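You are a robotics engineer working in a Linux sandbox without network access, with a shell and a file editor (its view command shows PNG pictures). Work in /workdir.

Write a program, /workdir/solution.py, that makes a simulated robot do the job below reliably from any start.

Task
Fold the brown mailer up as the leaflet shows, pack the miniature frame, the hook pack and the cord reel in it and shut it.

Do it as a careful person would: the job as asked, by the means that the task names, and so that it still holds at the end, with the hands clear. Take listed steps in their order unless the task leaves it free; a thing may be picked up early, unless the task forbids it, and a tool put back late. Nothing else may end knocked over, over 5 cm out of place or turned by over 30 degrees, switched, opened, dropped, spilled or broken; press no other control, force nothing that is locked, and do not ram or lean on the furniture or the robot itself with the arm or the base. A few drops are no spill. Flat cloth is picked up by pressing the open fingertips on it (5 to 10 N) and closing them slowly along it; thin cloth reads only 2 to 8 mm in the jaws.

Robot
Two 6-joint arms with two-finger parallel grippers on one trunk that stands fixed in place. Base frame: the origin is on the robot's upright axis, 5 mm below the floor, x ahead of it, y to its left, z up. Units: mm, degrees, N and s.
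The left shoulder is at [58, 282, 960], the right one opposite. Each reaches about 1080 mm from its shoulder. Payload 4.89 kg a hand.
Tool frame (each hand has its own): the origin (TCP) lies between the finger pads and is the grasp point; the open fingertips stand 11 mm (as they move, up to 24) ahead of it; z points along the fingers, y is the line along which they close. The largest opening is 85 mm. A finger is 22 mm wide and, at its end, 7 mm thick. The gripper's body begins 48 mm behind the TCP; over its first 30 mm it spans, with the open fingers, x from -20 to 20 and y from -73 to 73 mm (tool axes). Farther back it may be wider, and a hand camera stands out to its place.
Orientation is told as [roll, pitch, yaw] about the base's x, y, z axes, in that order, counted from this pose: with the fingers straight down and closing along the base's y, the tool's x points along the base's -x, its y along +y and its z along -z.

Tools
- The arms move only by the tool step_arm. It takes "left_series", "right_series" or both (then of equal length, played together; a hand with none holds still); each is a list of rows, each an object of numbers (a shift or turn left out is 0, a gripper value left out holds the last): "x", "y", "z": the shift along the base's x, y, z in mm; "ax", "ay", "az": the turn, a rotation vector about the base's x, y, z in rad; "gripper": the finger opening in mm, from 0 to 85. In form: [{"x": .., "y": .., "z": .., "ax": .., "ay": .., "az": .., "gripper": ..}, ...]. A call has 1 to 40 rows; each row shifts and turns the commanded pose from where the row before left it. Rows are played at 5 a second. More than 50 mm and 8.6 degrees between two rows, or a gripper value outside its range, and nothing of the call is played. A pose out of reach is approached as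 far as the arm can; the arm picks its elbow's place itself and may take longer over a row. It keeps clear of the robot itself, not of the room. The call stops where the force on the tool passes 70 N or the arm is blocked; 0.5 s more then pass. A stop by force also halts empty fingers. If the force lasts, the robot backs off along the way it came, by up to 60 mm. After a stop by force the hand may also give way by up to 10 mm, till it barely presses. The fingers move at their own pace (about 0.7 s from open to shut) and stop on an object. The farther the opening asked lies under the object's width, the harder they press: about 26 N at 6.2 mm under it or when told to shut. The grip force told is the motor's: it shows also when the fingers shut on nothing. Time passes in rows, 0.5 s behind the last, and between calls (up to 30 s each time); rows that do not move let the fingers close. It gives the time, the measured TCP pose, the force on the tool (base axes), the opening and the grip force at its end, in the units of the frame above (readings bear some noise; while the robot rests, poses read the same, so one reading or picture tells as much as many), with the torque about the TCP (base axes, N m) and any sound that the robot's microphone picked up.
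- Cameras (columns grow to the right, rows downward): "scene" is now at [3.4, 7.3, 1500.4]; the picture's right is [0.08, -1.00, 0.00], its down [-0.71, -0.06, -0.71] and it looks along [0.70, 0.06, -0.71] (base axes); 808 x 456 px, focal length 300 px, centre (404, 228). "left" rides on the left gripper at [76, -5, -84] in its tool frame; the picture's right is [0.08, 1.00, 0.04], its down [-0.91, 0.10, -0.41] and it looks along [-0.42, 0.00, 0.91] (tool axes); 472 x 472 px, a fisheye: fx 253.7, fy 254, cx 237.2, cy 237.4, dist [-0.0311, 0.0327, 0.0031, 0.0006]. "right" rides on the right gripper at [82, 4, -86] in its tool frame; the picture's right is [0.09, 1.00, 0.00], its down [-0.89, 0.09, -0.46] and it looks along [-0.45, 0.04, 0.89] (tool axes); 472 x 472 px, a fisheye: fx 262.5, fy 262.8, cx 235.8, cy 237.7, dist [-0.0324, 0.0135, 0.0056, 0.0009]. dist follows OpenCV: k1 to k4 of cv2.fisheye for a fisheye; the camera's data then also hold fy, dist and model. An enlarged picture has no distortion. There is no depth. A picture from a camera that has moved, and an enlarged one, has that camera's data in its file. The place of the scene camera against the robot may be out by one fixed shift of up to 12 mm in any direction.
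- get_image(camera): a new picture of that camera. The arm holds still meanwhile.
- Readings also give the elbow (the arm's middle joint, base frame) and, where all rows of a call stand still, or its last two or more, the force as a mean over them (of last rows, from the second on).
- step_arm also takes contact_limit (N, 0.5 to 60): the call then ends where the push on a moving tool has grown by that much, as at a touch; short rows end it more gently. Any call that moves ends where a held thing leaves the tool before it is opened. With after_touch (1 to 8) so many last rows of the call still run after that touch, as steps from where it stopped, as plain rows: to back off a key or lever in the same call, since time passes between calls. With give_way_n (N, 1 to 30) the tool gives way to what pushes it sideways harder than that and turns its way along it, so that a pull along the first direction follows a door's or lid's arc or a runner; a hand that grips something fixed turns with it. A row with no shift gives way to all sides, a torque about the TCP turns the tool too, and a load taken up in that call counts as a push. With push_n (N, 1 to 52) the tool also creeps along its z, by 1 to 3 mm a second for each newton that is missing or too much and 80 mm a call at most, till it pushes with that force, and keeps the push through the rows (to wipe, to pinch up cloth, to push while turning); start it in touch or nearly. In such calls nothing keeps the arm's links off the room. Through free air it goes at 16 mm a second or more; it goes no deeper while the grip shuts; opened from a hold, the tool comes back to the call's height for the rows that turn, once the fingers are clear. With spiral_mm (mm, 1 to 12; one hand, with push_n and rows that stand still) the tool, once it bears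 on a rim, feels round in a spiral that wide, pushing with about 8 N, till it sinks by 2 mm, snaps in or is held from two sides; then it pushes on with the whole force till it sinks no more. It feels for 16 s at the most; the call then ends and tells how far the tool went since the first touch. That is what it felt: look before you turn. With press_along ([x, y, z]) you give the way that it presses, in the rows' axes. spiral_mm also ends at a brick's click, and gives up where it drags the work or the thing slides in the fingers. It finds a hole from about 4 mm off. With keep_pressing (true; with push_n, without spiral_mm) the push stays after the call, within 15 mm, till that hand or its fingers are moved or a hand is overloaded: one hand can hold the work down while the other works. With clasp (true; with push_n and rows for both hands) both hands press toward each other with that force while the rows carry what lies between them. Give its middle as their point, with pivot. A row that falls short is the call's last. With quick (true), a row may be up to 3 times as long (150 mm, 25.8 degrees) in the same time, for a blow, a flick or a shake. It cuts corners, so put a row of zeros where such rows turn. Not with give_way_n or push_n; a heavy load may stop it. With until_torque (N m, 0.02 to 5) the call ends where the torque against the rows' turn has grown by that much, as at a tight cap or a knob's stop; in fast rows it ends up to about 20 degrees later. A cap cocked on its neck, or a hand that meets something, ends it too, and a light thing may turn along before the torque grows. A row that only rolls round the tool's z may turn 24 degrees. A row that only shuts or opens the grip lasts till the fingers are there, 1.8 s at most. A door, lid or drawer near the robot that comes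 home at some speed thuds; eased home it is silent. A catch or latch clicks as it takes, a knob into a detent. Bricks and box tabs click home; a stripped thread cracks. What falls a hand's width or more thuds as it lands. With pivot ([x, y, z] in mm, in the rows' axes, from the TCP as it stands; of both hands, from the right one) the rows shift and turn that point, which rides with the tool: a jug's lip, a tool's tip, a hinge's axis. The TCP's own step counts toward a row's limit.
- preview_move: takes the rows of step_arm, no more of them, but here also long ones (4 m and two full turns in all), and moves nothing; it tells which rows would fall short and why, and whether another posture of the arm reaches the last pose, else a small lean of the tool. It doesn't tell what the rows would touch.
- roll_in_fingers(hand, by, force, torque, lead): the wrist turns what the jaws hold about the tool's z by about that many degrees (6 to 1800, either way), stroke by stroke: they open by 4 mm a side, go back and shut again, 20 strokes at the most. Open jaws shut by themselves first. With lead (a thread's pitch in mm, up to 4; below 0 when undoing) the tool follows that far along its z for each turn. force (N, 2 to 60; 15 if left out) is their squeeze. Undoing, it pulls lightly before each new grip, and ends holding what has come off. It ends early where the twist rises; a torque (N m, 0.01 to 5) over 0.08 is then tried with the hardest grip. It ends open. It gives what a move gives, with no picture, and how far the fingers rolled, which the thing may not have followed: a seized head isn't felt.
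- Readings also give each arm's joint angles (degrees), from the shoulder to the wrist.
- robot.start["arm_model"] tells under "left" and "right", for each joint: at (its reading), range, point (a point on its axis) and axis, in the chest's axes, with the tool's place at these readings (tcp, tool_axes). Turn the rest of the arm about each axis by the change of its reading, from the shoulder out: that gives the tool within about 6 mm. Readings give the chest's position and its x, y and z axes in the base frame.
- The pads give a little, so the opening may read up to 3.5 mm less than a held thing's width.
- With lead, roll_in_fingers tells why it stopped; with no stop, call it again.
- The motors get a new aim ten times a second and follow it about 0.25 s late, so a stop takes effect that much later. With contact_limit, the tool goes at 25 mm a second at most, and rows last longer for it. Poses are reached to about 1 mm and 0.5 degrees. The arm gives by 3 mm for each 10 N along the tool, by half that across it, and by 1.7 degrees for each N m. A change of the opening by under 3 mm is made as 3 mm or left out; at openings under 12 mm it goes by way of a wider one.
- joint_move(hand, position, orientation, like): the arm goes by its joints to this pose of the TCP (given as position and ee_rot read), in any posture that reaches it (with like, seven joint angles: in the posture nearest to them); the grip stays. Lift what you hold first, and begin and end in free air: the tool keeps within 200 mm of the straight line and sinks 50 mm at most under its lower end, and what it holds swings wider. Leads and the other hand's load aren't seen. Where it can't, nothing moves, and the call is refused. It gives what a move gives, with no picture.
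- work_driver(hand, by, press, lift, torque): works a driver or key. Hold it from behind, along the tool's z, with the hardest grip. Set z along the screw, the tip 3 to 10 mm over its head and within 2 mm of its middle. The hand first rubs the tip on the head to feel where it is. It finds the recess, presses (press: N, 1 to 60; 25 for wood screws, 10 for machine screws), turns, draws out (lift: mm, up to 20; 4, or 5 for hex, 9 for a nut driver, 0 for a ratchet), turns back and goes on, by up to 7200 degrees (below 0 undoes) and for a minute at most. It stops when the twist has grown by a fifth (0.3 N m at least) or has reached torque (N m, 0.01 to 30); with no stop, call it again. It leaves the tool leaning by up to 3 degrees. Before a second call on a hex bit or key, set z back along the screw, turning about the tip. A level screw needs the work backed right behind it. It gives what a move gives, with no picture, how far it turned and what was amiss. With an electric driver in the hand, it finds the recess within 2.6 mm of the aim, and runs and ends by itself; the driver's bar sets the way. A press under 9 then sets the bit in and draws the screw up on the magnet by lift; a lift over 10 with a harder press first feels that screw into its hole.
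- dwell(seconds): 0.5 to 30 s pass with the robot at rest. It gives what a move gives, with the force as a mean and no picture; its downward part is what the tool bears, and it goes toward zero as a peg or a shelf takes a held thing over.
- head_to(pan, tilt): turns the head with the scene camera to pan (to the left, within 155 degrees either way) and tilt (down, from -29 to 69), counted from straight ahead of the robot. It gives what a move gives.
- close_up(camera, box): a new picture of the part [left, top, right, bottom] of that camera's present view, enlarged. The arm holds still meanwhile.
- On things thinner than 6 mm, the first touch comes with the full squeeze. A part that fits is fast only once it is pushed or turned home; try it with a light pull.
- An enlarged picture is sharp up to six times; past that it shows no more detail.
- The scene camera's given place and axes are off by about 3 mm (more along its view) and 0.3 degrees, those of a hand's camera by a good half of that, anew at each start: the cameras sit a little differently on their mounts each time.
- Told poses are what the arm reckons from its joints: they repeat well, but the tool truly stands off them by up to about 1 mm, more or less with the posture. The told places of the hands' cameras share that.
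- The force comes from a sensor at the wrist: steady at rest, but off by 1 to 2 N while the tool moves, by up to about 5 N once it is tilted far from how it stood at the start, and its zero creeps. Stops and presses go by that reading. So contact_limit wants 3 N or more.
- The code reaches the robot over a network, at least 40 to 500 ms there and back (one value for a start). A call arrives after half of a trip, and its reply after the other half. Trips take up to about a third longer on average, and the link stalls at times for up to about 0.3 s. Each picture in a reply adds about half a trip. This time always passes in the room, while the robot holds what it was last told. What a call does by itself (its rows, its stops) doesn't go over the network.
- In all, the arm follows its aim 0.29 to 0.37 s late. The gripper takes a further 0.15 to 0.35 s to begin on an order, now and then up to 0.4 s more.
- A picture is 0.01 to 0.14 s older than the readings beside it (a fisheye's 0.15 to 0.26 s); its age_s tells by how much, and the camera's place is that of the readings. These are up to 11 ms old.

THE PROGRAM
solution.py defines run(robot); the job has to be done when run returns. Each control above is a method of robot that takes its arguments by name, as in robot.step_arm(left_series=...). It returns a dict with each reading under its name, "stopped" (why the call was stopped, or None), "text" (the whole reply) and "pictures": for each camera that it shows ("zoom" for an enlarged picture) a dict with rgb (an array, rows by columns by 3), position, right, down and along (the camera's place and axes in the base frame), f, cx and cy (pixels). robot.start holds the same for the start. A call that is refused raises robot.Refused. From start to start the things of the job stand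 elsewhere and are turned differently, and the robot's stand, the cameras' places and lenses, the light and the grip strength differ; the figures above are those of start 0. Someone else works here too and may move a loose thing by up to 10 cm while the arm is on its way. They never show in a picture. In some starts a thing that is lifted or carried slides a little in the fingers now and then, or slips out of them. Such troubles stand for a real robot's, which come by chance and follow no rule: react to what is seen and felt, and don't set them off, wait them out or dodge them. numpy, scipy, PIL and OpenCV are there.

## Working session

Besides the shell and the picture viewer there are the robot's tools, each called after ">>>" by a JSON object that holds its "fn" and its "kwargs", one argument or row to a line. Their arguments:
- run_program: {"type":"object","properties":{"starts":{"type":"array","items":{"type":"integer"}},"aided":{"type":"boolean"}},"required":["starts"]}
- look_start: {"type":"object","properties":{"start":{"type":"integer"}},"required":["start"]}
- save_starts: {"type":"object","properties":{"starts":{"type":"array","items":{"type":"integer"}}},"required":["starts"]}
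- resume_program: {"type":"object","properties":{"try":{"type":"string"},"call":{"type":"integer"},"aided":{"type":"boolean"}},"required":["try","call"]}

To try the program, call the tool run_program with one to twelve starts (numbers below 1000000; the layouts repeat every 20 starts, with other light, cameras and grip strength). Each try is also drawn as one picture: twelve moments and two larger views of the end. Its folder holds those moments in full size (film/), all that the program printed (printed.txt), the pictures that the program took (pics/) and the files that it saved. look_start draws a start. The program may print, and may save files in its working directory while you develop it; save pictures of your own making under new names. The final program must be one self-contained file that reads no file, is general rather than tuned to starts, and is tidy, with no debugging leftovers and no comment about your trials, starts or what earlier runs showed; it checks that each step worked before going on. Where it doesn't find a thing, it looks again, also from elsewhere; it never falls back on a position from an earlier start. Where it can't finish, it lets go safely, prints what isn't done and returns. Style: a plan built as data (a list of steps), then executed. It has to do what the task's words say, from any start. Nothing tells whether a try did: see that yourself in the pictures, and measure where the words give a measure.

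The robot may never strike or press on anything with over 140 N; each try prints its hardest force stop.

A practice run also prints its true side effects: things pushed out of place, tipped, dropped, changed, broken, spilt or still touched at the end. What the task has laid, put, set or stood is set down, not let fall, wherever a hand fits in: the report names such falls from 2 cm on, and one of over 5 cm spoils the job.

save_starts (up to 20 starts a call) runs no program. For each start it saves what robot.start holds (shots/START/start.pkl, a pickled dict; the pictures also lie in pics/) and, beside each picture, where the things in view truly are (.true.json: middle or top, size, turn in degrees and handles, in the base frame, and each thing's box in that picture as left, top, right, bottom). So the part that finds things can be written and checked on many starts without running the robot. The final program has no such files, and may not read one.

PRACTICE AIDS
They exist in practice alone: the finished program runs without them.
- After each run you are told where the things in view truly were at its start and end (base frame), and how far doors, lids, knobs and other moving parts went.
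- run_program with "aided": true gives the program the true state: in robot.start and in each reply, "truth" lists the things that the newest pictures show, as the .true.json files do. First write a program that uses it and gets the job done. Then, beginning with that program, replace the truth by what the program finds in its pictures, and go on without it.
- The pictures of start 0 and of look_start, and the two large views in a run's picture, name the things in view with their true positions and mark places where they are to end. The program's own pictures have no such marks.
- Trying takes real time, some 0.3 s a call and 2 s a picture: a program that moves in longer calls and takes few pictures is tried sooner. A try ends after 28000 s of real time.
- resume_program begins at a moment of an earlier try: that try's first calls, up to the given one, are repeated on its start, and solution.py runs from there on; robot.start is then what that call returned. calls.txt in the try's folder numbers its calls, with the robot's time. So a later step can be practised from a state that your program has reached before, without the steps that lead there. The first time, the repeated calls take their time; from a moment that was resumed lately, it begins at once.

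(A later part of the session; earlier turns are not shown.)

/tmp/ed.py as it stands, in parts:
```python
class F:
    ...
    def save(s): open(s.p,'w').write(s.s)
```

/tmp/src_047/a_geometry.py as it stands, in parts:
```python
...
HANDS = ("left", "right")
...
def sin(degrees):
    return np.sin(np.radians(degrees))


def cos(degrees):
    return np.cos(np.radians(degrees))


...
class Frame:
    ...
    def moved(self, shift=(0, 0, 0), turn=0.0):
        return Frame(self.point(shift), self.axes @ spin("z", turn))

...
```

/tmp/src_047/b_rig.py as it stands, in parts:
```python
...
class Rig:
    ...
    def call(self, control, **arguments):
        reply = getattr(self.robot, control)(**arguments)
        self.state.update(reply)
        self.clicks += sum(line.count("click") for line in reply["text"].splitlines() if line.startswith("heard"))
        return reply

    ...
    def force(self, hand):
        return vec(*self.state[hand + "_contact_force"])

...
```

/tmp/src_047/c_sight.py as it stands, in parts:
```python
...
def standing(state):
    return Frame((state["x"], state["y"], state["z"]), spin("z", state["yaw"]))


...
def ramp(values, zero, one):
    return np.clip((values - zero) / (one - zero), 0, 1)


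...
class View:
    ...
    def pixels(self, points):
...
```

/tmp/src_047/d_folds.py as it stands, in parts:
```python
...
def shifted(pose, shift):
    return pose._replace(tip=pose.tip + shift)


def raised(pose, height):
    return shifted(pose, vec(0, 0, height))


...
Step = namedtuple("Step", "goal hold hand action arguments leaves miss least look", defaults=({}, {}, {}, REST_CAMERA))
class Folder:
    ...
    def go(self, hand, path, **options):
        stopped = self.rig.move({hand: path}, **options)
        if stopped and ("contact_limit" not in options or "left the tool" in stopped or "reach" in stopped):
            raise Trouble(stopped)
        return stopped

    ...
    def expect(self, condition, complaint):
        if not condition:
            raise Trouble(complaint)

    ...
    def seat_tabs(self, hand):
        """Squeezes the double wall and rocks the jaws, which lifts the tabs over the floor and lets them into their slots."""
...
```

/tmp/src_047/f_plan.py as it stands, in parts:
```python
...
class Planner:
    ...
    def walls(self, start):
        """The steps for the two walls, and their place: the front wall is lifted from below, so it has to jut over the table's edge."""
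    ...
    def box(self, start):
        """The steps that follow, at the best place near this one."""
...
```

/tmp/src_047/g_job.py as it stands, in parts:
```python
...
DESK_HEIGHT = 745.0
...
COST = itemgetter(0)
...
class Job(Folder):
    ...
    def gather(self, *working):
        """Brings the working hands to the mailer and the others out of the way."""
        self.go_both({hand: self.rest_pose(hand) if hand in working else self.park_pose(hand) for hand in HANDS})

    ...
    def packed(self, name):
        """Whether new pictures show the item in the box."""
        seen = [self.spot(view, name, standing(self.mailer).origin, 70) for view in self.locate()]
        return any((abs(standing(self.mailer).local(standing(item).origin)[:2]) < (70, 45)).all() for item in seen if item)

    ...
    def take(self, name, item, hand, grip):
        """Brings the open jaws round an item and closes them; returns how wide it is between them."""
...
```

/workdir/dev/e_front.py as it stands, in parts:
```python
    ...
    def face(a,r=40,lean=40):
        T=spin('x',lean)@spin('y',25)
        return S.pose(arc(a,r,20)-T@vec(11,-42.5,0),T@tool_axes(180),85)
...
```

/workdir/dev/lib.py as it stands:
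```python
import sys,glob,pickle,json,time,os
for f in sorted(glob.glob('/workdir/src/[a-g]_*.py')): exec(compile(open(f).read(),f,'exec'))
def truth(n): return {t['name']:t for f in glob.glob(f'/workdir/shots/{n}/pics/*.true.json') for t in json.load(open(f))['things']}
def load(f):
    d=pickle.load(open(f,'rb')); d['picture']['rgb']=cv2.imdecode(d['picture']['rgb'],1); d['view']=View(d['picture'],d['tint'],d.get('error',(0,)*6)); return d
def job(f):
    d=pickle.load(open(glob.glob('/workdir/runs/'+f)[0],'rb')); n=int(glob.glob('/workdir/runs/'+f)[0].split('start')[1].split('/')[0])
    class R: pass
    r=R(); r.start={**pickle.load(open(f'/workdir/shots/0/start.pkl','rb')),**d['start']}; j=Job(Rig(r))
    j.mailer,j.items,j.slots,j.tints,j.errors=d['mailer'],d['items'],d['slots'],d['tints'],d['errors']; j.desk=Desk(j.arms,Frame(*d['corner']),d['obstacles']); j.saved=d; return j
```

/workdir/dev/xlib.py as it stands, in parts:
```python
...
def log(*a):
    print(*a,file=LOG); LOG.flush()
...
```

```bash
cd /workdir && grep -E "== pack" runs/047_start31/log.txt runs/047_start91/log.txt | cut -d: -f2 | tr '\n' ' '; echo; for r in 047_start31 047_start57 046_start74; do sed -n '/^plan/,/== lift/p' runs/$r/log.txt | grep -E "^plan|mailer\(|shove.*(-[0-9]{2} |stopped)" | grep -E "^plan|mailer\(" | cut -c1-170; done; sed -n '/== lift the back/,/== set the back/p' runs/047_start91/log.txt | grep -vE "feel|locate" | cut -c1-130 | head -24
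```

```text
== pack the miniature frame None call 276 t 604 == pack the hook pack None call 323 t 729 == pack the hook pack None call 342 t 766 == pack the cord reel None call 346 t 771 == pack the miniature frame None call 313 t 606 == pack the hook pack None call 360 t 726 == pack the hook pack None call 379 t 759 == pack the cord reel None call 383 t 763 
plan 8 ['(70, -15, (((172, 54), 0), ((153, 54), 24)))', 'l', 'r(180,)', 'l'] [([215.0, 129.0], -86)]
[46] shove L(-158 40 0|-1 4 6|0) R(154 -46 0|0 5 5|0) mailer(-19 -65 1 y-15 t0) 
plan 8 ['l', 'r(180,)', 'l'] [([233.0, 129.0], -86)]
plan 9 ['(100, -15, (((172, 54), 0), ((153, 54), 0)))', 'l', 'r(180,)', 'r'] [([261.0, 129.0], -81)]
[43] shove L(-162 11 0|-1 4 6|0) R(152 -76 0|0 3 6|0) mailer(-22 -95 1 y-16 t0) 
plan 8 ['l', 'r(180,)', 'r'] [([251.0, 129.0], -81)]
plan 15 ['(70, 20, (((172, 54), 0), ((172, 54), 0)))', 'l', 'r(180,)', 'r'] [([229.0, 107.0], -74)]
[43] shove L(-172 -65 0|-1 4 6|0) R(152 51 0|2 2 4|0) mailer(24 -62 2 y19 t0) 
plan 7 ['l', 'r(180,)', 'r'] [([215.0, 107.0], -74)]
== lift the back wall left call 49 t 76
[50] hover R(1 -24 109|0 0 1|0) 
[54] press_floor R(1 -24 9|0 0 1|0) 
[55] press_floor R(1 -24 3|-1 -1 11|0) 
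[56] press_floor R(1 -24 3|-5 -4 36|0) 
[60] lift_tuck L(-15 233 6|0 0 1|85) 
[65] lift_tuck L(-14 231 3|0 0 1|85) 
[73] lift_tuck L(-9 225 35|0 -1 1|85) 
[74] raise_back L(-8 149 174|-1 0 2|85) 
[75] raise_back L(-10 176 130|-1 0 3|0) 
[76] retreat L(-10 176 130|-1 0 3|14) 
[77] retreat L(-163 -39 175|0 0 0|14) 
[78] release R(1 -25 5|0 0 2|0) 
[79] lift_off R(1 -24 104|0 0 0|0) 
[80] release R(167 -37 175|0 0 0|0) 
== lift the back wall left call 80 t 146
[81] hover R(2 -24 109|0 0 1|0) 
[85] press_floor R(2 -24 9|0 0 1|0) 
[86] press_floor R(2 -24 3|0 1 11|0) 
[87] press_floor R(2 -24 3|-5 -4 34|0) 
[91] shows_done L(-163 -39 175|0 0 0|14) 
[95] lift_tuck L(-14 234 6|0 0 1|85) 
[100] lift_tuck L(-14 232 2|0 1 3|85) 
[108] lift_tuck L(-9 223 35|0 1 0|85) B=4 lid=4 
```

```bash
cd /workdir/dev && python3 - <<'E'
from lib import *
ims=[]
for r,ks in (('047_start31',(341,342,345,346)),('047_start91',(378,379))):
    for k in ks:
        d=load(glob.glob(f'/workdir/runs/{r}/v{k}*.pkl')[0]); v=d['view']; x,y=np.int32(v.pixels(standing(d['mailer']).origin[None])[0])
        a=np.vstack([np.pad(i,((90,90),(90,90),(0,0)))[y:y+180,x:x+180] for i in (v.rgb[...,::-1],(np.dstack([v.lit*ramp(v.yellow,.45,.7),v.table,v.card])*255).astype('u1'))]); ims.append(cv2.resize(a,None,fx=1.3,fy=1.3))
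cv2.imwrite('m.png',np.hstack(ims))
E
```

```text
(no output)
```

View /workdir/dev/m.png

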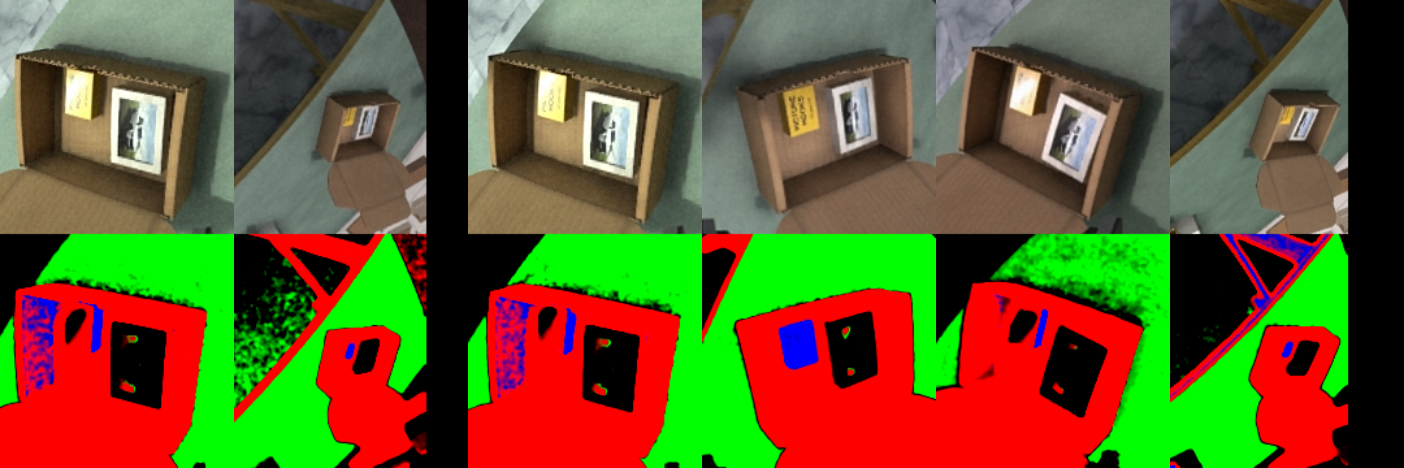

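```bash
cd /workdir && cat > /tmp/e8.py <<'E'
from ed import F
f=F('src/g_job.py')
f("TRIES = 3","TRIES = 5")
f('''        """Whether new pictures show the item in the box."""
''','''        """Whether new pictures from both sides show the item in the box."""
        self.gather(*HANDS)
''')
f('''            self.gather(*HANDS)
            if self.packed(name):''','''            if self.packed(name):''')
f.save()
f=F('src/d_folds.py')
f('''    return frame.moved((distance * sin(turn / 2), -distance * cos(turn / 2), 0), turn)
''','''    """The blank's frame after it has slid forward and turned about the middle of its card."""
    return frame.moved((distance * sin(turn / 2), 42 - distance * cos(turn / 2), 0), turn).moved((0, -42, 0))
''')
f.save()
E
PYTHONPATH=/tmp python3 /tmp/e8.py; sed -n '/== lock the left/,/== fold the right outer/p' runs/047_start57/log.txt | grep -E "==|roll_side|seat_tabs|retreat|# ev" | cut -c1-140; echo; sed -n '/== lock the left/,/== fold the right outer/p' runs/047_start60/log.txt | grep -E "roll_side|seat_tabs" | cut -c1-120
```

```text
== lock the left inner wall left call 215 t 428
[216] roll_side L(-173 0 68|-24 -2 16|0) oL=40 mailer(1 0 1 y0 t0) 
[217] roll_side L(-73 1 38|-3 -3 24|38) oL=87 tL=6 iL=15 
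[218] seat_tabs L(-74 1 35|-2 -5 35|38) tL=11 iL=18 
[219] seat_tabs L(-86 2 38|-21 -8 44|8) eLF=90 eLB=90 oL=90 tL=18 iL=-10 
[220] seat_tabs L(-86 2 38|-7 5 42|9) tL=20 
[221] seat_tabs L(-87 2 39|-7 -7 51|10) tL=22 iL=-7 
[222] seat_tabs L(-87 2 38|-6 -7 55|11) tL=25 
[223] seat_tabs L(-84 3 36|-11 1 31|40) oL=71 tL=23 iL=14 
[224] seat_tabs L(-83 1 67|-9 -1 4|3) eLF=100 eLB=100 oL=91 tL=15 iL=-15 
[225] seat_tabs L(-83 1 67|-10 -1 21|3) eLF=112 eLB=105 tL=18 iL=-19 
[226] seat_tabs L(-82 1 66|-10 -4 27|3) eLF=116 tL=24 iL=-25 
[228] retreat L(-81 1 156|-1 0 -1|17) F=89 oL=67 oR=17 tL=14 mailer(-3 1 26 y2 t17) 
[229] retreat L(-164 -39 178|-1 -1 0|17) B=84 oR=15 mailer(-3 0 23 y2 t14) 
== lock the left inner wall left call 233 t 474
[245] roll_side L(-167 0 66|-4 -1 -1|0) 
[246] roll_side L(-75 1 32|0 1 3|36) eLB=91 oL=89 tL=89 iL=45 
[247] seat_tabs L(-76 2 26|1 1 4|36) eLB=94 tL=94 iL=50 
[248] seat_tabs L(-86 3 28|-14 2 10|13) B=86 eLF=90 eLB=90 tL=67 iL=113 
[249] seat_tabs L(-87 2 27|-4 1 14|14) tL=72 iL=108 
[250] seat_tabs L(-88 2 27|-3 -3 16|16) tL=80 iL=100 ['heard: click, click']
[251] seat_tabs L(-89 2 27|-1 -2 21|18) tL=90 iL=91 
[252] seat_tabs L(-82 1 27|-1 0 -1|38) 
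[253] seat_tabs L(-81 1 70|0 0 -1|0) 
[254] seat_tabs L(-81 1 63|0 0 0|0) 
[255] seat_tabs L(-80 2 55|-2 -5 24|0) tL=94 iL=86 
  # ev 0.43
== fold the right outer wall up right call 261 t 520

[213] roll_side L(-167 -1 63|0 -1 -1|0) 
[214] roll_side L(-75 1 29|0 -1 3|36) eLF=92 eLB=91 oL=88 tL=98 iL=37 
[215] seat_tabs L(-78 1 25|-4 -2 11|37) iL=47 
[216] seat_tabs L(-85 1 26|-9 -1 12|18) eLB=93 oL=91 tL=72 iL=98 
[217] seat_tabs L(-86 1 26|-14 -1 11|12) eLB=90 tL=67 iL=113 
[218] seat_tabs L(-88 1 26|-6 -3 18|15) tL=79 iL=101 ['heard: click, click']
[219] seat_tabs L(-89 1 25|-9 -2 21|16) tL=88 iL=93 
[220] seat_tabs L(-89 1 25|-7 -3 23|18) tL=94 iL=87 
[221] seat_tabs L(-83 0 23|0 -1 -1|38) eLF=90 
[222] seat_tabs L(-82 0 67|0 -1 -1|0) 
[223] seat_tabs L(-82 0 59|0 -1 0|0) 
[224] seat_tabs L(-81 1 54|-3 -5 25|0) 
```

```bash
cd /workdir && cat > dev/stats.py <<'E'
import pickle,glob,sys,numpy as np
want={'set the back':['back wall','lid'],'fold the front wall':['back wall','lid'],'right front ear in':['front wall'],'square':['left front ear','left back ear','right front ear','right back ear'],'lock the left':['left outer wall','left wall top','left inner wall','back wall'],'lock the right':['right outer wall','right wall top','right inner wall'],'fold the tuck':['left lid wing','right lid wing'],'shut the lid':['tuck flap','lid']}
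R={}
for r in sorted(glob.glob('/workdir/runs/'+sys.argv[1]+'*')):
    seen=set()
    for f in sorted(glob.glob(r+'/job*.pkl')):
        d=pickle.load(open(f,'rb')); g=d['plan'][0][0]
        for k,cs in want.items():
            if k in g and k not in seen and d['truth']:
                seen.add(k)
                for c in cs: R.setdefault((k,c),[]).append((round(d['truth']['brown mailer '+c]['now']),r[-2:]))
for k,v in R.items(): v.sort(); print('before',k[0],'|',k[1],' '.join(f'{a}({n})' for a,n in v[:3]),'..',v[len(v)//2][0],'..',' '.join(f'{a}({n})' for a,n in v[-2:]))
E
python3 dev/stats.py 04[567]; sed -n '/== fold the left outer/,/== lock/p' runs/047_start57/log.txt | grep -E "raise_side|perform" | cut -c1-120 | tail -5;  sed -n '/== fold the left outer/,/== lock/p' runs/047_start60/log.txt | grep -E "raise_side|perform" | cut -c1-120 | tail -5
```

```text
before set the back | back wall 47(60) 49(65) 50(52) .. 54 .. 56(74) 56(85)
before set the back | lid 3(58) 3(74) 4(31) .. 20 .. 25(47) 25(56)
before fold the front wall | back wall 86(59) 86(74) 86(85) .. 88 .. 89(70) 144(66)
before fold the front wall | lid -33(66) -22(91) -21(31) .. -20 .. -17(60) -16(65)
before right front ear in | front wall 77(65) 77(70) 77(73) .. 78 .. 78(85) 78(91)
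before square | left front ear 94(57) 94(57) 94(85) .. 96 .. 97(41) 97(62)
before square | left back ear 94(41) 94(51) 94(52) .. 95 .. 97(62) 98(63)
before square | right front ear 94(74) 95(57) 95(64) .. 96 .. 98(60) 98(60)
before square | right back ear 94(41) 94(49) 94(52) .. 95 .. 96(91) 97(62)
before lock the left | left outer wall 47(52) 47(59) 47(64) .. 48 .. 49(83) 50(62)
before lock the left | left wall top 1(31) 1(41) 1(41) .. 1 .. 1(85) 1(91)
before lock the left | left inner wall 1(31) 1(41) 1(41) .. 1 .. 1(85) 1(91)
before lock the left | back wall 83(48) 85(59) 85(85) .. 87 .. 88(64) 88(66)
before lock the right | right outer wall 88(48) 89(31) 89(64) .. 91 .. 91(75) 91(83)
before lock the right | right wall top 1(31) 1(41) 1(41) .. 1 .. 1(85) 1(91)
before lock the right | right inner wall 1(31) 1(41) 1(41) .. 1 .. 1(85) 1(91)
before fold the tuck | left lid wing 92(59) 93(41) 93(65) .. 95 .. 97(60) 97(73)
before fold the tuck | right lid wing 93(31) 93(47) 93(56) .. 94 .. 97(85) 100(73)
before shut the lid | tuck flap 61(41) 61(48) 61(49) .. 61 .. 62(75) 62(85)
before shut the lid | lid -33(60) -32(31) -32(41) .. -32 .. -31(65) -31(85)
[207] raise_side R(40 -54 5|-3 -6 28|3) iL=3 mailer(1 3 2 y0 t0) 
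[208] raise_side L(-115 2 112|-4 -1 -3|85) oL=47 tL=8 iL=7 
[209] raise_side L(-55 2 73|-5 -1 -1|85) oL=89 tL=1 iL=1 
[210] raise_side L(-127 2 149|-4 -1 -2|85) B=86 oL=48 
[211] perform L(-163 -37 174|-1 0 0|85) 
[204] raise_side R(40 -55 6|-1 -5 28|3) 
[205] raise_side L(-115 0 112|0 -1 -2|85) oL=47 tL=8 iL=7 mailer(2 2 2 y0 t0) 
[206] raise_side L(-55 1 74|-1 -1 1|85) oL=89 tL=1 iL=1 
[207] raise_side L(-126 0 150|1 -1 -1|85) oL=48 
[208] perform L(-164 -39 174|0 -1 -1|85) 
```

```bash
cd /workdir && cat > /tmp/e9.py <<'E'
from ed import F
f=F('src/d_folds.py')
f('''        self.go(hand, [raised(start, 70), start])
        stages = [(70, 8''','''        outside = shifted(start, -18 * crease.axes[:, 1])
        self.go(hand, [raised(outside, 70), outside, outside, start])
        stages = [(70, 8''')
f('''        self.seat_tabs(hand)
''','''        self.expect(np.linalg.norm(self.rig.force(hand)) < 18, "the inner wall does not roll over")
        self.seat_tabs(hand)
''')
f.save()
f=F('src/e_reach.py')
f('''    def feel(self''','''    def force(self, hand):
        return np.zeros(3)

    def feel(self''')
f.save()
E
PYTHONPATH=/tmp python3 /tmp/e9.py
cat > dev/outl.py <<'E'
import glob,sys,re,numpy as np
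R={}
for r in sorted(glob.glob('/workdir/runs/'+sys.argv[1]+'*')):
    for l in open(r+'/log.txt'):
        if l.startswith('=='): g=re.sub(r' (left|right|None) call.*','',l[3:].strip()); c={}
        m=re.match(r'\[(\d+)\] (\w+) [LR]\([^|]*\|([^|]*)\|',l)
        if m and m[2] not in('feel',):
            c[m[2]]=c.get(m[2],0)+1; R.setdefault((g,m[2],c[m[2]]),[]).append((np.linalg.norm([float(a) for a in m[3].split()]),r[-11:].replace('_start','/')[2:]+':'+m[1]))
for k,v in R.items():
    med=np.median([a for a,_ in v]); o=[f'{a:.0f}({n})' for a,n in v if a>med+7]
    if o: print(*k,f'med {med:.0f}:',*o[:6])
E
python3 dev/outl.py 04[567]
```

```text
fold the left outer wall up raise_side 2 med 2: 15(6/70:198)
lock the left inner wall roll_side 1 med 2: 29(7/57:216)
lock the left inner wall roll_side 2 med 3: 24(7/57:217)
lock the left inner wall seat_tabs 1 med 5: 35(7/57:218)
lock the left inner wall seat_tabs 2 med 13: 22(5/51:220) 49(7/57:219)
lock the left inner wall seat_tabs 3 med 13: 21(6/63:216) 25(6/64:222) 22(6/66:212) 20(6/73:219) 43(7/57:220)
lock the left inner wall seat_tabs 4 med 16: 52(7/57:221)
lock the left inner wall seat_tabs 5 med 17: 56(7/57:222)
lock the left inner wall seat_tabs 6 med 1: 21(6/64:225) 22(6/66:215) 33(7/57:223) 24(7/60:220) 17(7/85:216)
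lock the left inner wall seat_tabs 7 med 1: 10(7/57:224) 18(7/85:217)
lock the left inner wall seat_tabs 8 med 1: 23(7/57:225)
lock the left inner wall lift_off 1 med 1: 22(7/57:227)
fold the right outer wall up release 1 med 3: 10(5/48:249)
lock the right inner wall seat_tabs 2 med 11: 21(7/60:263)
lock the right inner wall seat_tabs 6 med 1: 19(6/64:272) 19(7/64:269)
```

```bash
cd /workdir && cat src/[a-g]_*.py > /tmp/all.py && awk 'length>120' /tmp/all.py | wc -l; awk 'length>132' /tmp/all.py | wc -l; which black ruff pyflakes flake8 yapf autopep8 2>/dev/null; python3 - <<'E'
import ast,re
s=open('/tmp/all.py').read(); t=ast.parse(s)
names=set()
for n in ast.walk(t):
    if isinstance(n,(ast.FunctionDef,ast.ClassDef)): names.add(n.name)
    if isinstance(n,ast.Name) and isinstance(n.ctx,ast.Store): names.add(n.id)
    if isinstance(n,ast.Attribute) and isinstance(n.ctx,ast.Store): names.add(n.attr)
    if isinstance(n,ast.alias): names.add(n.asname or n.name)
print('unused',[n for n in names if len(re.findall(r'\b'+n+r'\b',s))<2])
for f in ast.walk(t):
    if isinstance(f,ast.FunctionDef):
        ld={n.id for n in ast.walk(f) if isinstance(n,ast.Name) and isinstance(n.ctx,ast.Load)}
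        st={n.id for n in ast.walk(f) if isinstance(n,ast.Name) and isinstance(n.ctx,ast.Store)}|{a.arg for a in f.args.args}
        if st-ld-{'_','self'}: print(f.name,st-ld-{'_','self'})
print([f.name for f in ast.walk(t) if isinstance(f,ast.FunctionDef) and not ast.get_docstring(f) and f.end_lineno-f.lineno>2 and f.name!='__init__'])
E
```

```text
72
22
unused ['__call__', 'run']
recheck {'leeway'}
pose {'grip'}
width {'hand'}
force {'hand'}
feel {'distance', 'hand', 'direction'}
expect {'complaint', 'condition'}
['blank', 'item_outline', 'off_line', 'back_steps', 'ear_steps', 'side_steps', 'lid_steps', 'run', 'call', 'pixels', 'misfit', 'shape', 'fit', 'score', 'go', 'perform', 'release', 'press_floor', 'handle', 'pinch_front', 'pinch_lid', 'press_side', 'raise_back', 'raise_front', 'fold_ear', 'square_back', 'raise_side', 'roll_side', 'fold_wing', 'fold_tuck', 'shut_lid', 'move', 'stances', 'feel_table', 'recheck', 'set_nearer', 'pack', 'beside', 'beside', 'cost', 'cost']
```

```bash
cd /workdir && cat > /tmp/e10.py <<'E'
from ed import F
import re
def doc(f,name,text):
    m=list(re.finditer(r'^( *)def '+name+r'\(.*\):\n',f.s,re.M)); assert len(m)==1,(name,len(m)); m=m[0]
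    f.s=f.s[:m.end()]+m[1]+'    """'+text+'"""\n'+f.s[m.end():]
def head(f,title): f.s='\n\n# '+('--- '+title+' ').ljust(118,'-')+'\n\n'+('\n' if f.s.lstrip().startswith(('def','class')) else '')+f.s.lstrip('\n')
f=F('src/a_geometry.py')
f.s='''"""Folds the brown mailer, packs the miniature frame, the hook pack and the cord reel in it, and shuts it.

A survey finds the blank, the table and what stands on it. From that a plan is built, a list of steps, and each
step is carried out and checked in turn. Mostly one hand holds the mailer while the other folds; as card springs
back, every crease is bent past its goal and kept there for a moment. Units: mm, degrees, N.
"""
'''+f.s
f.save()
f=F('src/b_rig.py'); head(f,'Moving the hands')
doc(f,'call','Calls one of the robot\'s controls, and notes its readings and the clicks that were heard.'); f.save()
f=F('src/c_sight.py'); head(f,'Seeing')
doc(f,'blank','The mailer\'s panels, each after the one that it hangs on.')
doc(f,'pixels','Where points of the room show in the picture.')
doc(f,'card_layers','What lies inside the mailer\'s outline, and what outside: the table or the floor.')
f.save()
f=F('src/d_folds.py'); head(f,'Holding and folding')
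for n,t in dict(go='Moves one hand; any stop but a touch that was asked for is a trouble.',
 perform='Does a step\'s fold and brings the hand back to where it can look at it.',
 release='Eases a hold off and takes the hand to its rest.',
 press_floor='Holds the mailer down with the shut fingertips on its floor.',
 handle='The pose that pinches the front wall, with the mailer tipped that far toward this hand.',
 pinch_front='Takes the mailer by its front wall, slides it to its place and holds it down there.',
 pinch_lid='Holds the open lid by its top, across the tuck.',
 press_side='Holds the mailer down with one finger on this hand\'s side, at the height of the walls.',
 on_tuck='The pose astride the tuck, that deep from its edge, for a slope of the lid and an angle of the tuck.',
 raise_back='Scoops the tuck up, pinches it, and draws the back wall up by the taut lid.',
 raise_front='Lifts the front wall from beyond the table\'s edge and bends it over the floor.',
 fold_ear='Sweeps the front (-1) or back (1) ear on this hand\'s side into the box.',
 square_back='Pushes the back wall upright again, by the lid\'s wing.',
 raise_side='Gets a finger under the side flap while the holder tips the mailer, and pushes the outer wall upright.',
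 roll_side='Rolls the inner wall over the ears with one finger, while the other backs the outer wall.',
 fold_wing='Sweeps the wing on this hand\'s side round to the lid\'s inner face.',
 fold_tuck='Pinches the tuck and turns it about its crease.',
 shut_lid='Swings the lid over with one finger, guides the tuck in behind the front wall with the other, and lets go.').items(): doc(f,n,t)
f.save()
f=F('src/e_reach.py'); head(f,'Judging moves before they are made'); f.save()
f=F('src/f_plan.py'); head(f,'The plan')
doc(f,'stances','Where on the blank\'s rear edges the two hands push, and how far they lean.')
doc(f,'best_way','The least cost among the rehearsed ways of doing something at a place, and that way.')
f("key=lambda option: option[0]","key=COST"); f('SURVEY = Step(','COST = itemgetter(0)\nSURVEY = Step(')
f.save()
f=F('src/g_job.py'); head(f,'Doing the job'); f("COST = itemgetter(0)\n","")
for n,t in dict(feel_table='Finds the table\'s height by a light touch on the blank\'s floor.',
 recheck='Locates the mailer anew and returns the views; it must lie within the leeway of where it was thought to.',
 set_nearer='Picks an item up and sets it down where it is easier to take.',
 pack='Finds an item, carries it round the lid, sets it down in the box and looks whether it is there.').items(): doc(f,n,t)
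f("DESK_HEIGHT = 745.0","USUAL_DESK_HEIGHT = 745.0"); f("overview, DESK_HEIGHT)","overview, USUAL_DESK_HEIGHT)")
f.save()
E
PYTHONPATH=/tmp python3 /tmp/e10.py; grep -nE '^.{131,}' src/*.py | sed 's/^src\/\(.\)[a-z_]*.py/\1/'
```

```text
b:69:            reply = self.call("step_arm", **{hand + "_series": rows[first:first + 40] for hand, rows in series.items()}, **options)
c:216:        return {**state, **{name: state.get(name, 0) + change * spread for (name, spread), change in zip(spreads.items(), changes)}}
c:316:        return max((climb(score, {**place_of(guess), "z": corner.origin[2], "size": 1}, steps, 2) for guess in guesses), key=score)
c:322:    door = [standing(case).point(face * case["size"]) for face in (sheet((-118, 148, 54), (118, 148, 54), (118, 217, 312), (-118, 217, 312)),
c:323:                                                                   sheet((-8, 210, 295), (8, 210, 295), (8, 236, 295), (-8, 236, 295)))]
c:350:    layers = (clear * middle, rim, view.table + view.card / 2) if coloured else (1 - view.table, view.lit - view.table, view.table)
c:379:    state = max((climb(score, {**spotted, "yaw": spotted["yaw"] + turn}, dict(x=3, y=3, yaw=10), 2) for turn in (0, 45, 90, 135)), key=score)
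d:45:    return {hand: [frame.side(side).pose((x, y + 11 + gap, height + 8 * abs(sin(lean))), tool_axes(270, lean, 180)) for frame in frames]
d:251:                       for roll, depth, grip in ((12, 10, OPEN), (0, 20, OPEN), (0, 20, 60), (0, 20, 35), (0, 20, 15), (0, 20, 0))],
d:276:            return crease.pose(chain([radius], [angle], CARD / 2 + 8 * min(1, abs(150 - angle) / 50)), spin("x", lean) @ tool_axes(0))
d:281:        self.go(hand, [behind(120, 42), behind(90, 42, 35), behind(75, 42, 35), behind(70, 120, 25), behind(70, 260, 10)], step=25)
d:310:        stages = [(-25, 48, 28), (0, 48, 28), (20, 47, 24), (40, 45, 19), (60, 43, 14), (80, 42, 11), (100, 42, 11), (120, 42, 11), (140, 42, 11), (165, 42, 11)]
d:338:        self.go(hand, [scoop(chain([radius], [angle]), 0, 42) for angle, radius in ((85, 70), (70, 100), (60, 125), (60, 140))], step=20)
e:49:        rise = np.arctan2(high, out) + np.arccos(np.clip((self.UPPER ** 2 + span ** 2 - self.FORE ** 2) / (2 * self.UPPER * span), -1, 1))
e:78:    return np.array([tcp_of(pose) for pose in poses]), np.array([pose.axes for pose in poses]), np.array([pose.grip for pose in poses])
f:31:            Step(f"lock the {hand} inner wall", hold, hand, "roll_side", (), dict.fromkeys(walls + ["back"], 90), dict.fromkeys(walls, 52))]
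f:35:    square = Step("square the back wall", Hold("pinch_front", OTHER[hand], (place,)), hand, "square_back", (), {"back": 90}, least={"back": 80})
f:36:    return ear_steps(OTHER[hand], place) + ear_steps(hand, place) + [square] + side_steps(hand, place) + side_steps(OTHER[hand], place)
f:48:                    Step("shut the lid", hold, hand, "shut_lid", (), {"lid": 90, "tuck": 90}, {"lid": 30, "tuck": 55}, {"lid": 75})]
f:69:        return risk([3 * self.desk.gap(points).min()]) / 2 + risk([self.items.query(points, distance_upper_bound=80)[0].min()]) / 4
f:77:                    + risk(4 * (self.items.query(tips)[0] - 14)) + sum(abs(lean) + abs(x - 172) + y for (x, y), lean in stances) / 400)
f:81:        """The steps for the two walls, and their place: the front wall is lifted from below, so it has to jut over the table's edge."""
f:90:                options.append((back + front + self.brushing(frames, outline) + distance / 1500, distance, turn, back_hand, front_way))
f:112:        return tray_steps("left", place) + packing_steps() + lid_steps(hand) + [Step("take the hands away", None, None, "gather", ())]
g:46:        corners = overview.pixels(standing(self.mailer).point([(400 * cos(angle), 130 + 330 * sin(angle), 0) for angle in range(0, 360, 30)]))
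g:91:        self.mailer, _ = fit_mailer([*map(self.balanced, HANDS, self.look_down(180))], self.mailer, dict(x=16, y=16, z=8, yaw=4), 4)
g:126:        item, likeness = spot_item(view, name, grid_on(Frame((*centre[:2], self.mailer["z"]), np.eye(3)), marks, marks), clear, coloured)
g:163:        tops = np.array([overhead + share * (above.tip - overhead) + (0, aside, 0) for aside in (0, 50, -50, 100, -100) for share in (0.2, 0)])
g:213:                    + self.crowding(route[0], others) + risk([8 * wall]) + abs(grasp.lean) / 200 + overhang / 200 + (grasp.lift - 40) / 200)
g:233:            if min(others.query(trail[-1])[0], off_box, self.desk.gap(trail).min(), self.desk.inside(trail)) < item["length"] / 2 + 10:
g:341:                and evidence(views, {**self.mailer, **{crease: step.leaves[crease] for crease in step.miss}}, {**self.mailer, **step.miss}) > -0.08)
```

```bash
cd /workdir; wc -l src/*.py; grep -nE '^.{131,}' src/*.py | cut -c1-220
```

```text
   80 src/a_geometry.py
   81 src/b_rig.py
  380 src/c_sight.py
  427 src/d_folds.py
  167 src/e_reach.py
  119 src/f_plan.py
  394 src/g_job.py
 1648 total
src/b_rig.py:69:            reply = self.call("step_arm", **{hand + "_series": rows[first:first + 40] for hand, rows in series.items()}, **options)
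src/c_sight.py:216:        return {**state, **{name: state.get(name, 0) + change * spread for (name, spread), change in zip(spreads.items(), changes)}}
src/c_sight.py:316:        return max((climb(score, {**place_of(guess), "z": corner.origin[2], "size": 1}, steps, 2) for guess in guesses), key=score)
src/c_sight.py:322:    door = [standing(case).point(face * case["size"]) for face in (sheet((-118, 148, 54), (118, 148, 54), (118, 217, 312), (-118, 217, 312)),
src/c_sight.py:323:                                                                   sheet((-8, 210, 295), (8, 210, 295), (8, 236, 295), (-8, 236, 295)))]
src/c_sight.py:350:    layers = (clear * middle, rim, view.table + view.card / 2) if coloured else (1 - view.table, view.lit - view.table, view.table)
src/c_sight.py:379:    state = max((climb(score, {**spotted, "yaw": spotted["yaw"] + turn}, dict(x=3, y=3, yaw=10), 2) for turn in (0, 45, 90, 135)), key=score)
src/d_folds.py:45:    return {hand: [frame.side(side).pose((x, y + 11 + gap, height + 8 * abs(sin(lean))), tool_axes(270, lean, 180)) for frame in frames]
src/d_folds.py:251:                       for roll, depth, grip in ((12, 10, OPEN), (0, 20, OPEN), (0, 20, 60), (0, 20, 35), (0, 20, 15), (0, 20, 0))],
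src/d_folds.py:276:            return crease.pose(chain([radius], [angle], CARD / 2 + 8 * min(1, abs(150 - angle) / 50)), spin("x", lean) @ tool_axes(0))
src/d_folds.py:281:        self.go(hand, [behind(120, 42), behind(90, 42, 35), behind(75, 42, 35), behind(70, 120, 25), behind(70, 260, 10)], step=25)
src/d_folds.py:310:        stages = [(-25, 48, 28), (0, 48, 28), (20, 47, 24), (40, 45, 19), (60, 43, 14), (80, 42, 11), (100, 42, 11), (120, 42, 11), (140, 42, 11), (165, 42, 11)]
src/d_folds.py:338:        self.go(hand, [scoop(chain([radius], [angle]), 0, 42) for angle, radius in ((85, 70), (70, 100), (60, 125), (60, 140))], step=20)
src/e_reach.py:49:        rise = np.arctan2(high, out) + np.arccos(np.clip((self.UPPER ** 2 + span ** 2 - self.FORE ** 2) / (2 * self.UPPER * span), -1, 1))
src/e_reach.py:78:    return np.array([tcp_of(pose) for pose in poses]), np.array([pose.axes for pose in poses]), np.array([pose.grip for pose in poses])
src/f_plan.py:31:            Step(f"lock the {hand} inner wall", hold, hand, "roll_side", (), dict.fromkeys(walls + ["back"], 90), dict.fromkeys(walls, 52))]
src/f_plan.py:35:    square = Step("square the back wall", Hold("pinch_front", OTHER[hand], (place,)), hand, "square_back", (), {"back": 90}, least={"back": 80})
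src/f_plan.py:36:    return ear_steps(OTHER[hand], place) + ear_steps(hand, place) + [square] + side_steps(hand, place) + side_steps(OTHER[hand], place)
src/f_plan.py:48:                    Step("shut the lid", hold, hand, "shut_lid", (), {"lid": 90, "tuck": 90}, {"lid": 30, "tuck": 55}, {"lid": 75})]
src/f_plan.py:69:        return risk([3 * self.desk.gap(points).min()]) / 2 + risk([self.items.query(points, distance_upper_bound=80)[0].min()]) / 4
src/f_plan.py:77:                    + risk(4 * (self.items.query(tips)[0] - 14)) + sum(abs(lean) + abs(x - 172) + y for (x, y), lean in stances) / 400)
src/f_plan.py:81:        """The steps for the two walls, and their place: the front wall is lifted from below, so it has to jut over the table's edge."""
src/f_plan.py:90:                options.append((back + front + self.brushing(frames, outline) + distance / 1500, distance, turn, back_hand, front_way))
src/f_plan.py:112:        return tray_steps("left", place) + packing_steps() + lid_steps(hand) + [Step("take the hands away", None, None, "gather", ())]
src/g_job.py:46:        corners = overview.pixels(standing(self.mailer).point([(400 * cos(angle), 130 + 330 * sin(angle), 0) for angle in range(0, 360, 30)]))
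src/g_job.py:91:        self.mailer, _ = fit_mailer([*map(self.balanced, HANDS, self.look_down(180))], self.mailer, dict(x=16, y=16, z=8, yaw=4), 4)
src/g_job.py:126:        item, likeness = spot_item(view, name, grid_on(Frame((*centre[:2], self.mailer["z"]), np.eye(3)), marks, marks), clear, coloured)
src/g_job.py:163:        tops = np.array([overhead + share * (above.tip - overhead) + (0, aside, 0) for aside in (0, 50, -50, 100, -100) for share in (0.2, 0)])
src/g_job.py:213:                    + self.crowding(route[0], others) + risk([8 * wall]) + abs(grasp.lean) / 200 + overhang / 200 + (grasp.lift - 40) / 200)
src/g_job.py:233:            if min(others.query(trail[-1])[0], off_box, self.desk.gap(trail).min(), self.desk.inside(trail)) < item["length"] / 2 + 10:
src/g_job.py:341:                and evidence(views, {**self.mailer, **{crease: step.leaves[crease] for crease in step.miss}}, {**self.mailer, **step.miss}) > -0.08)
```

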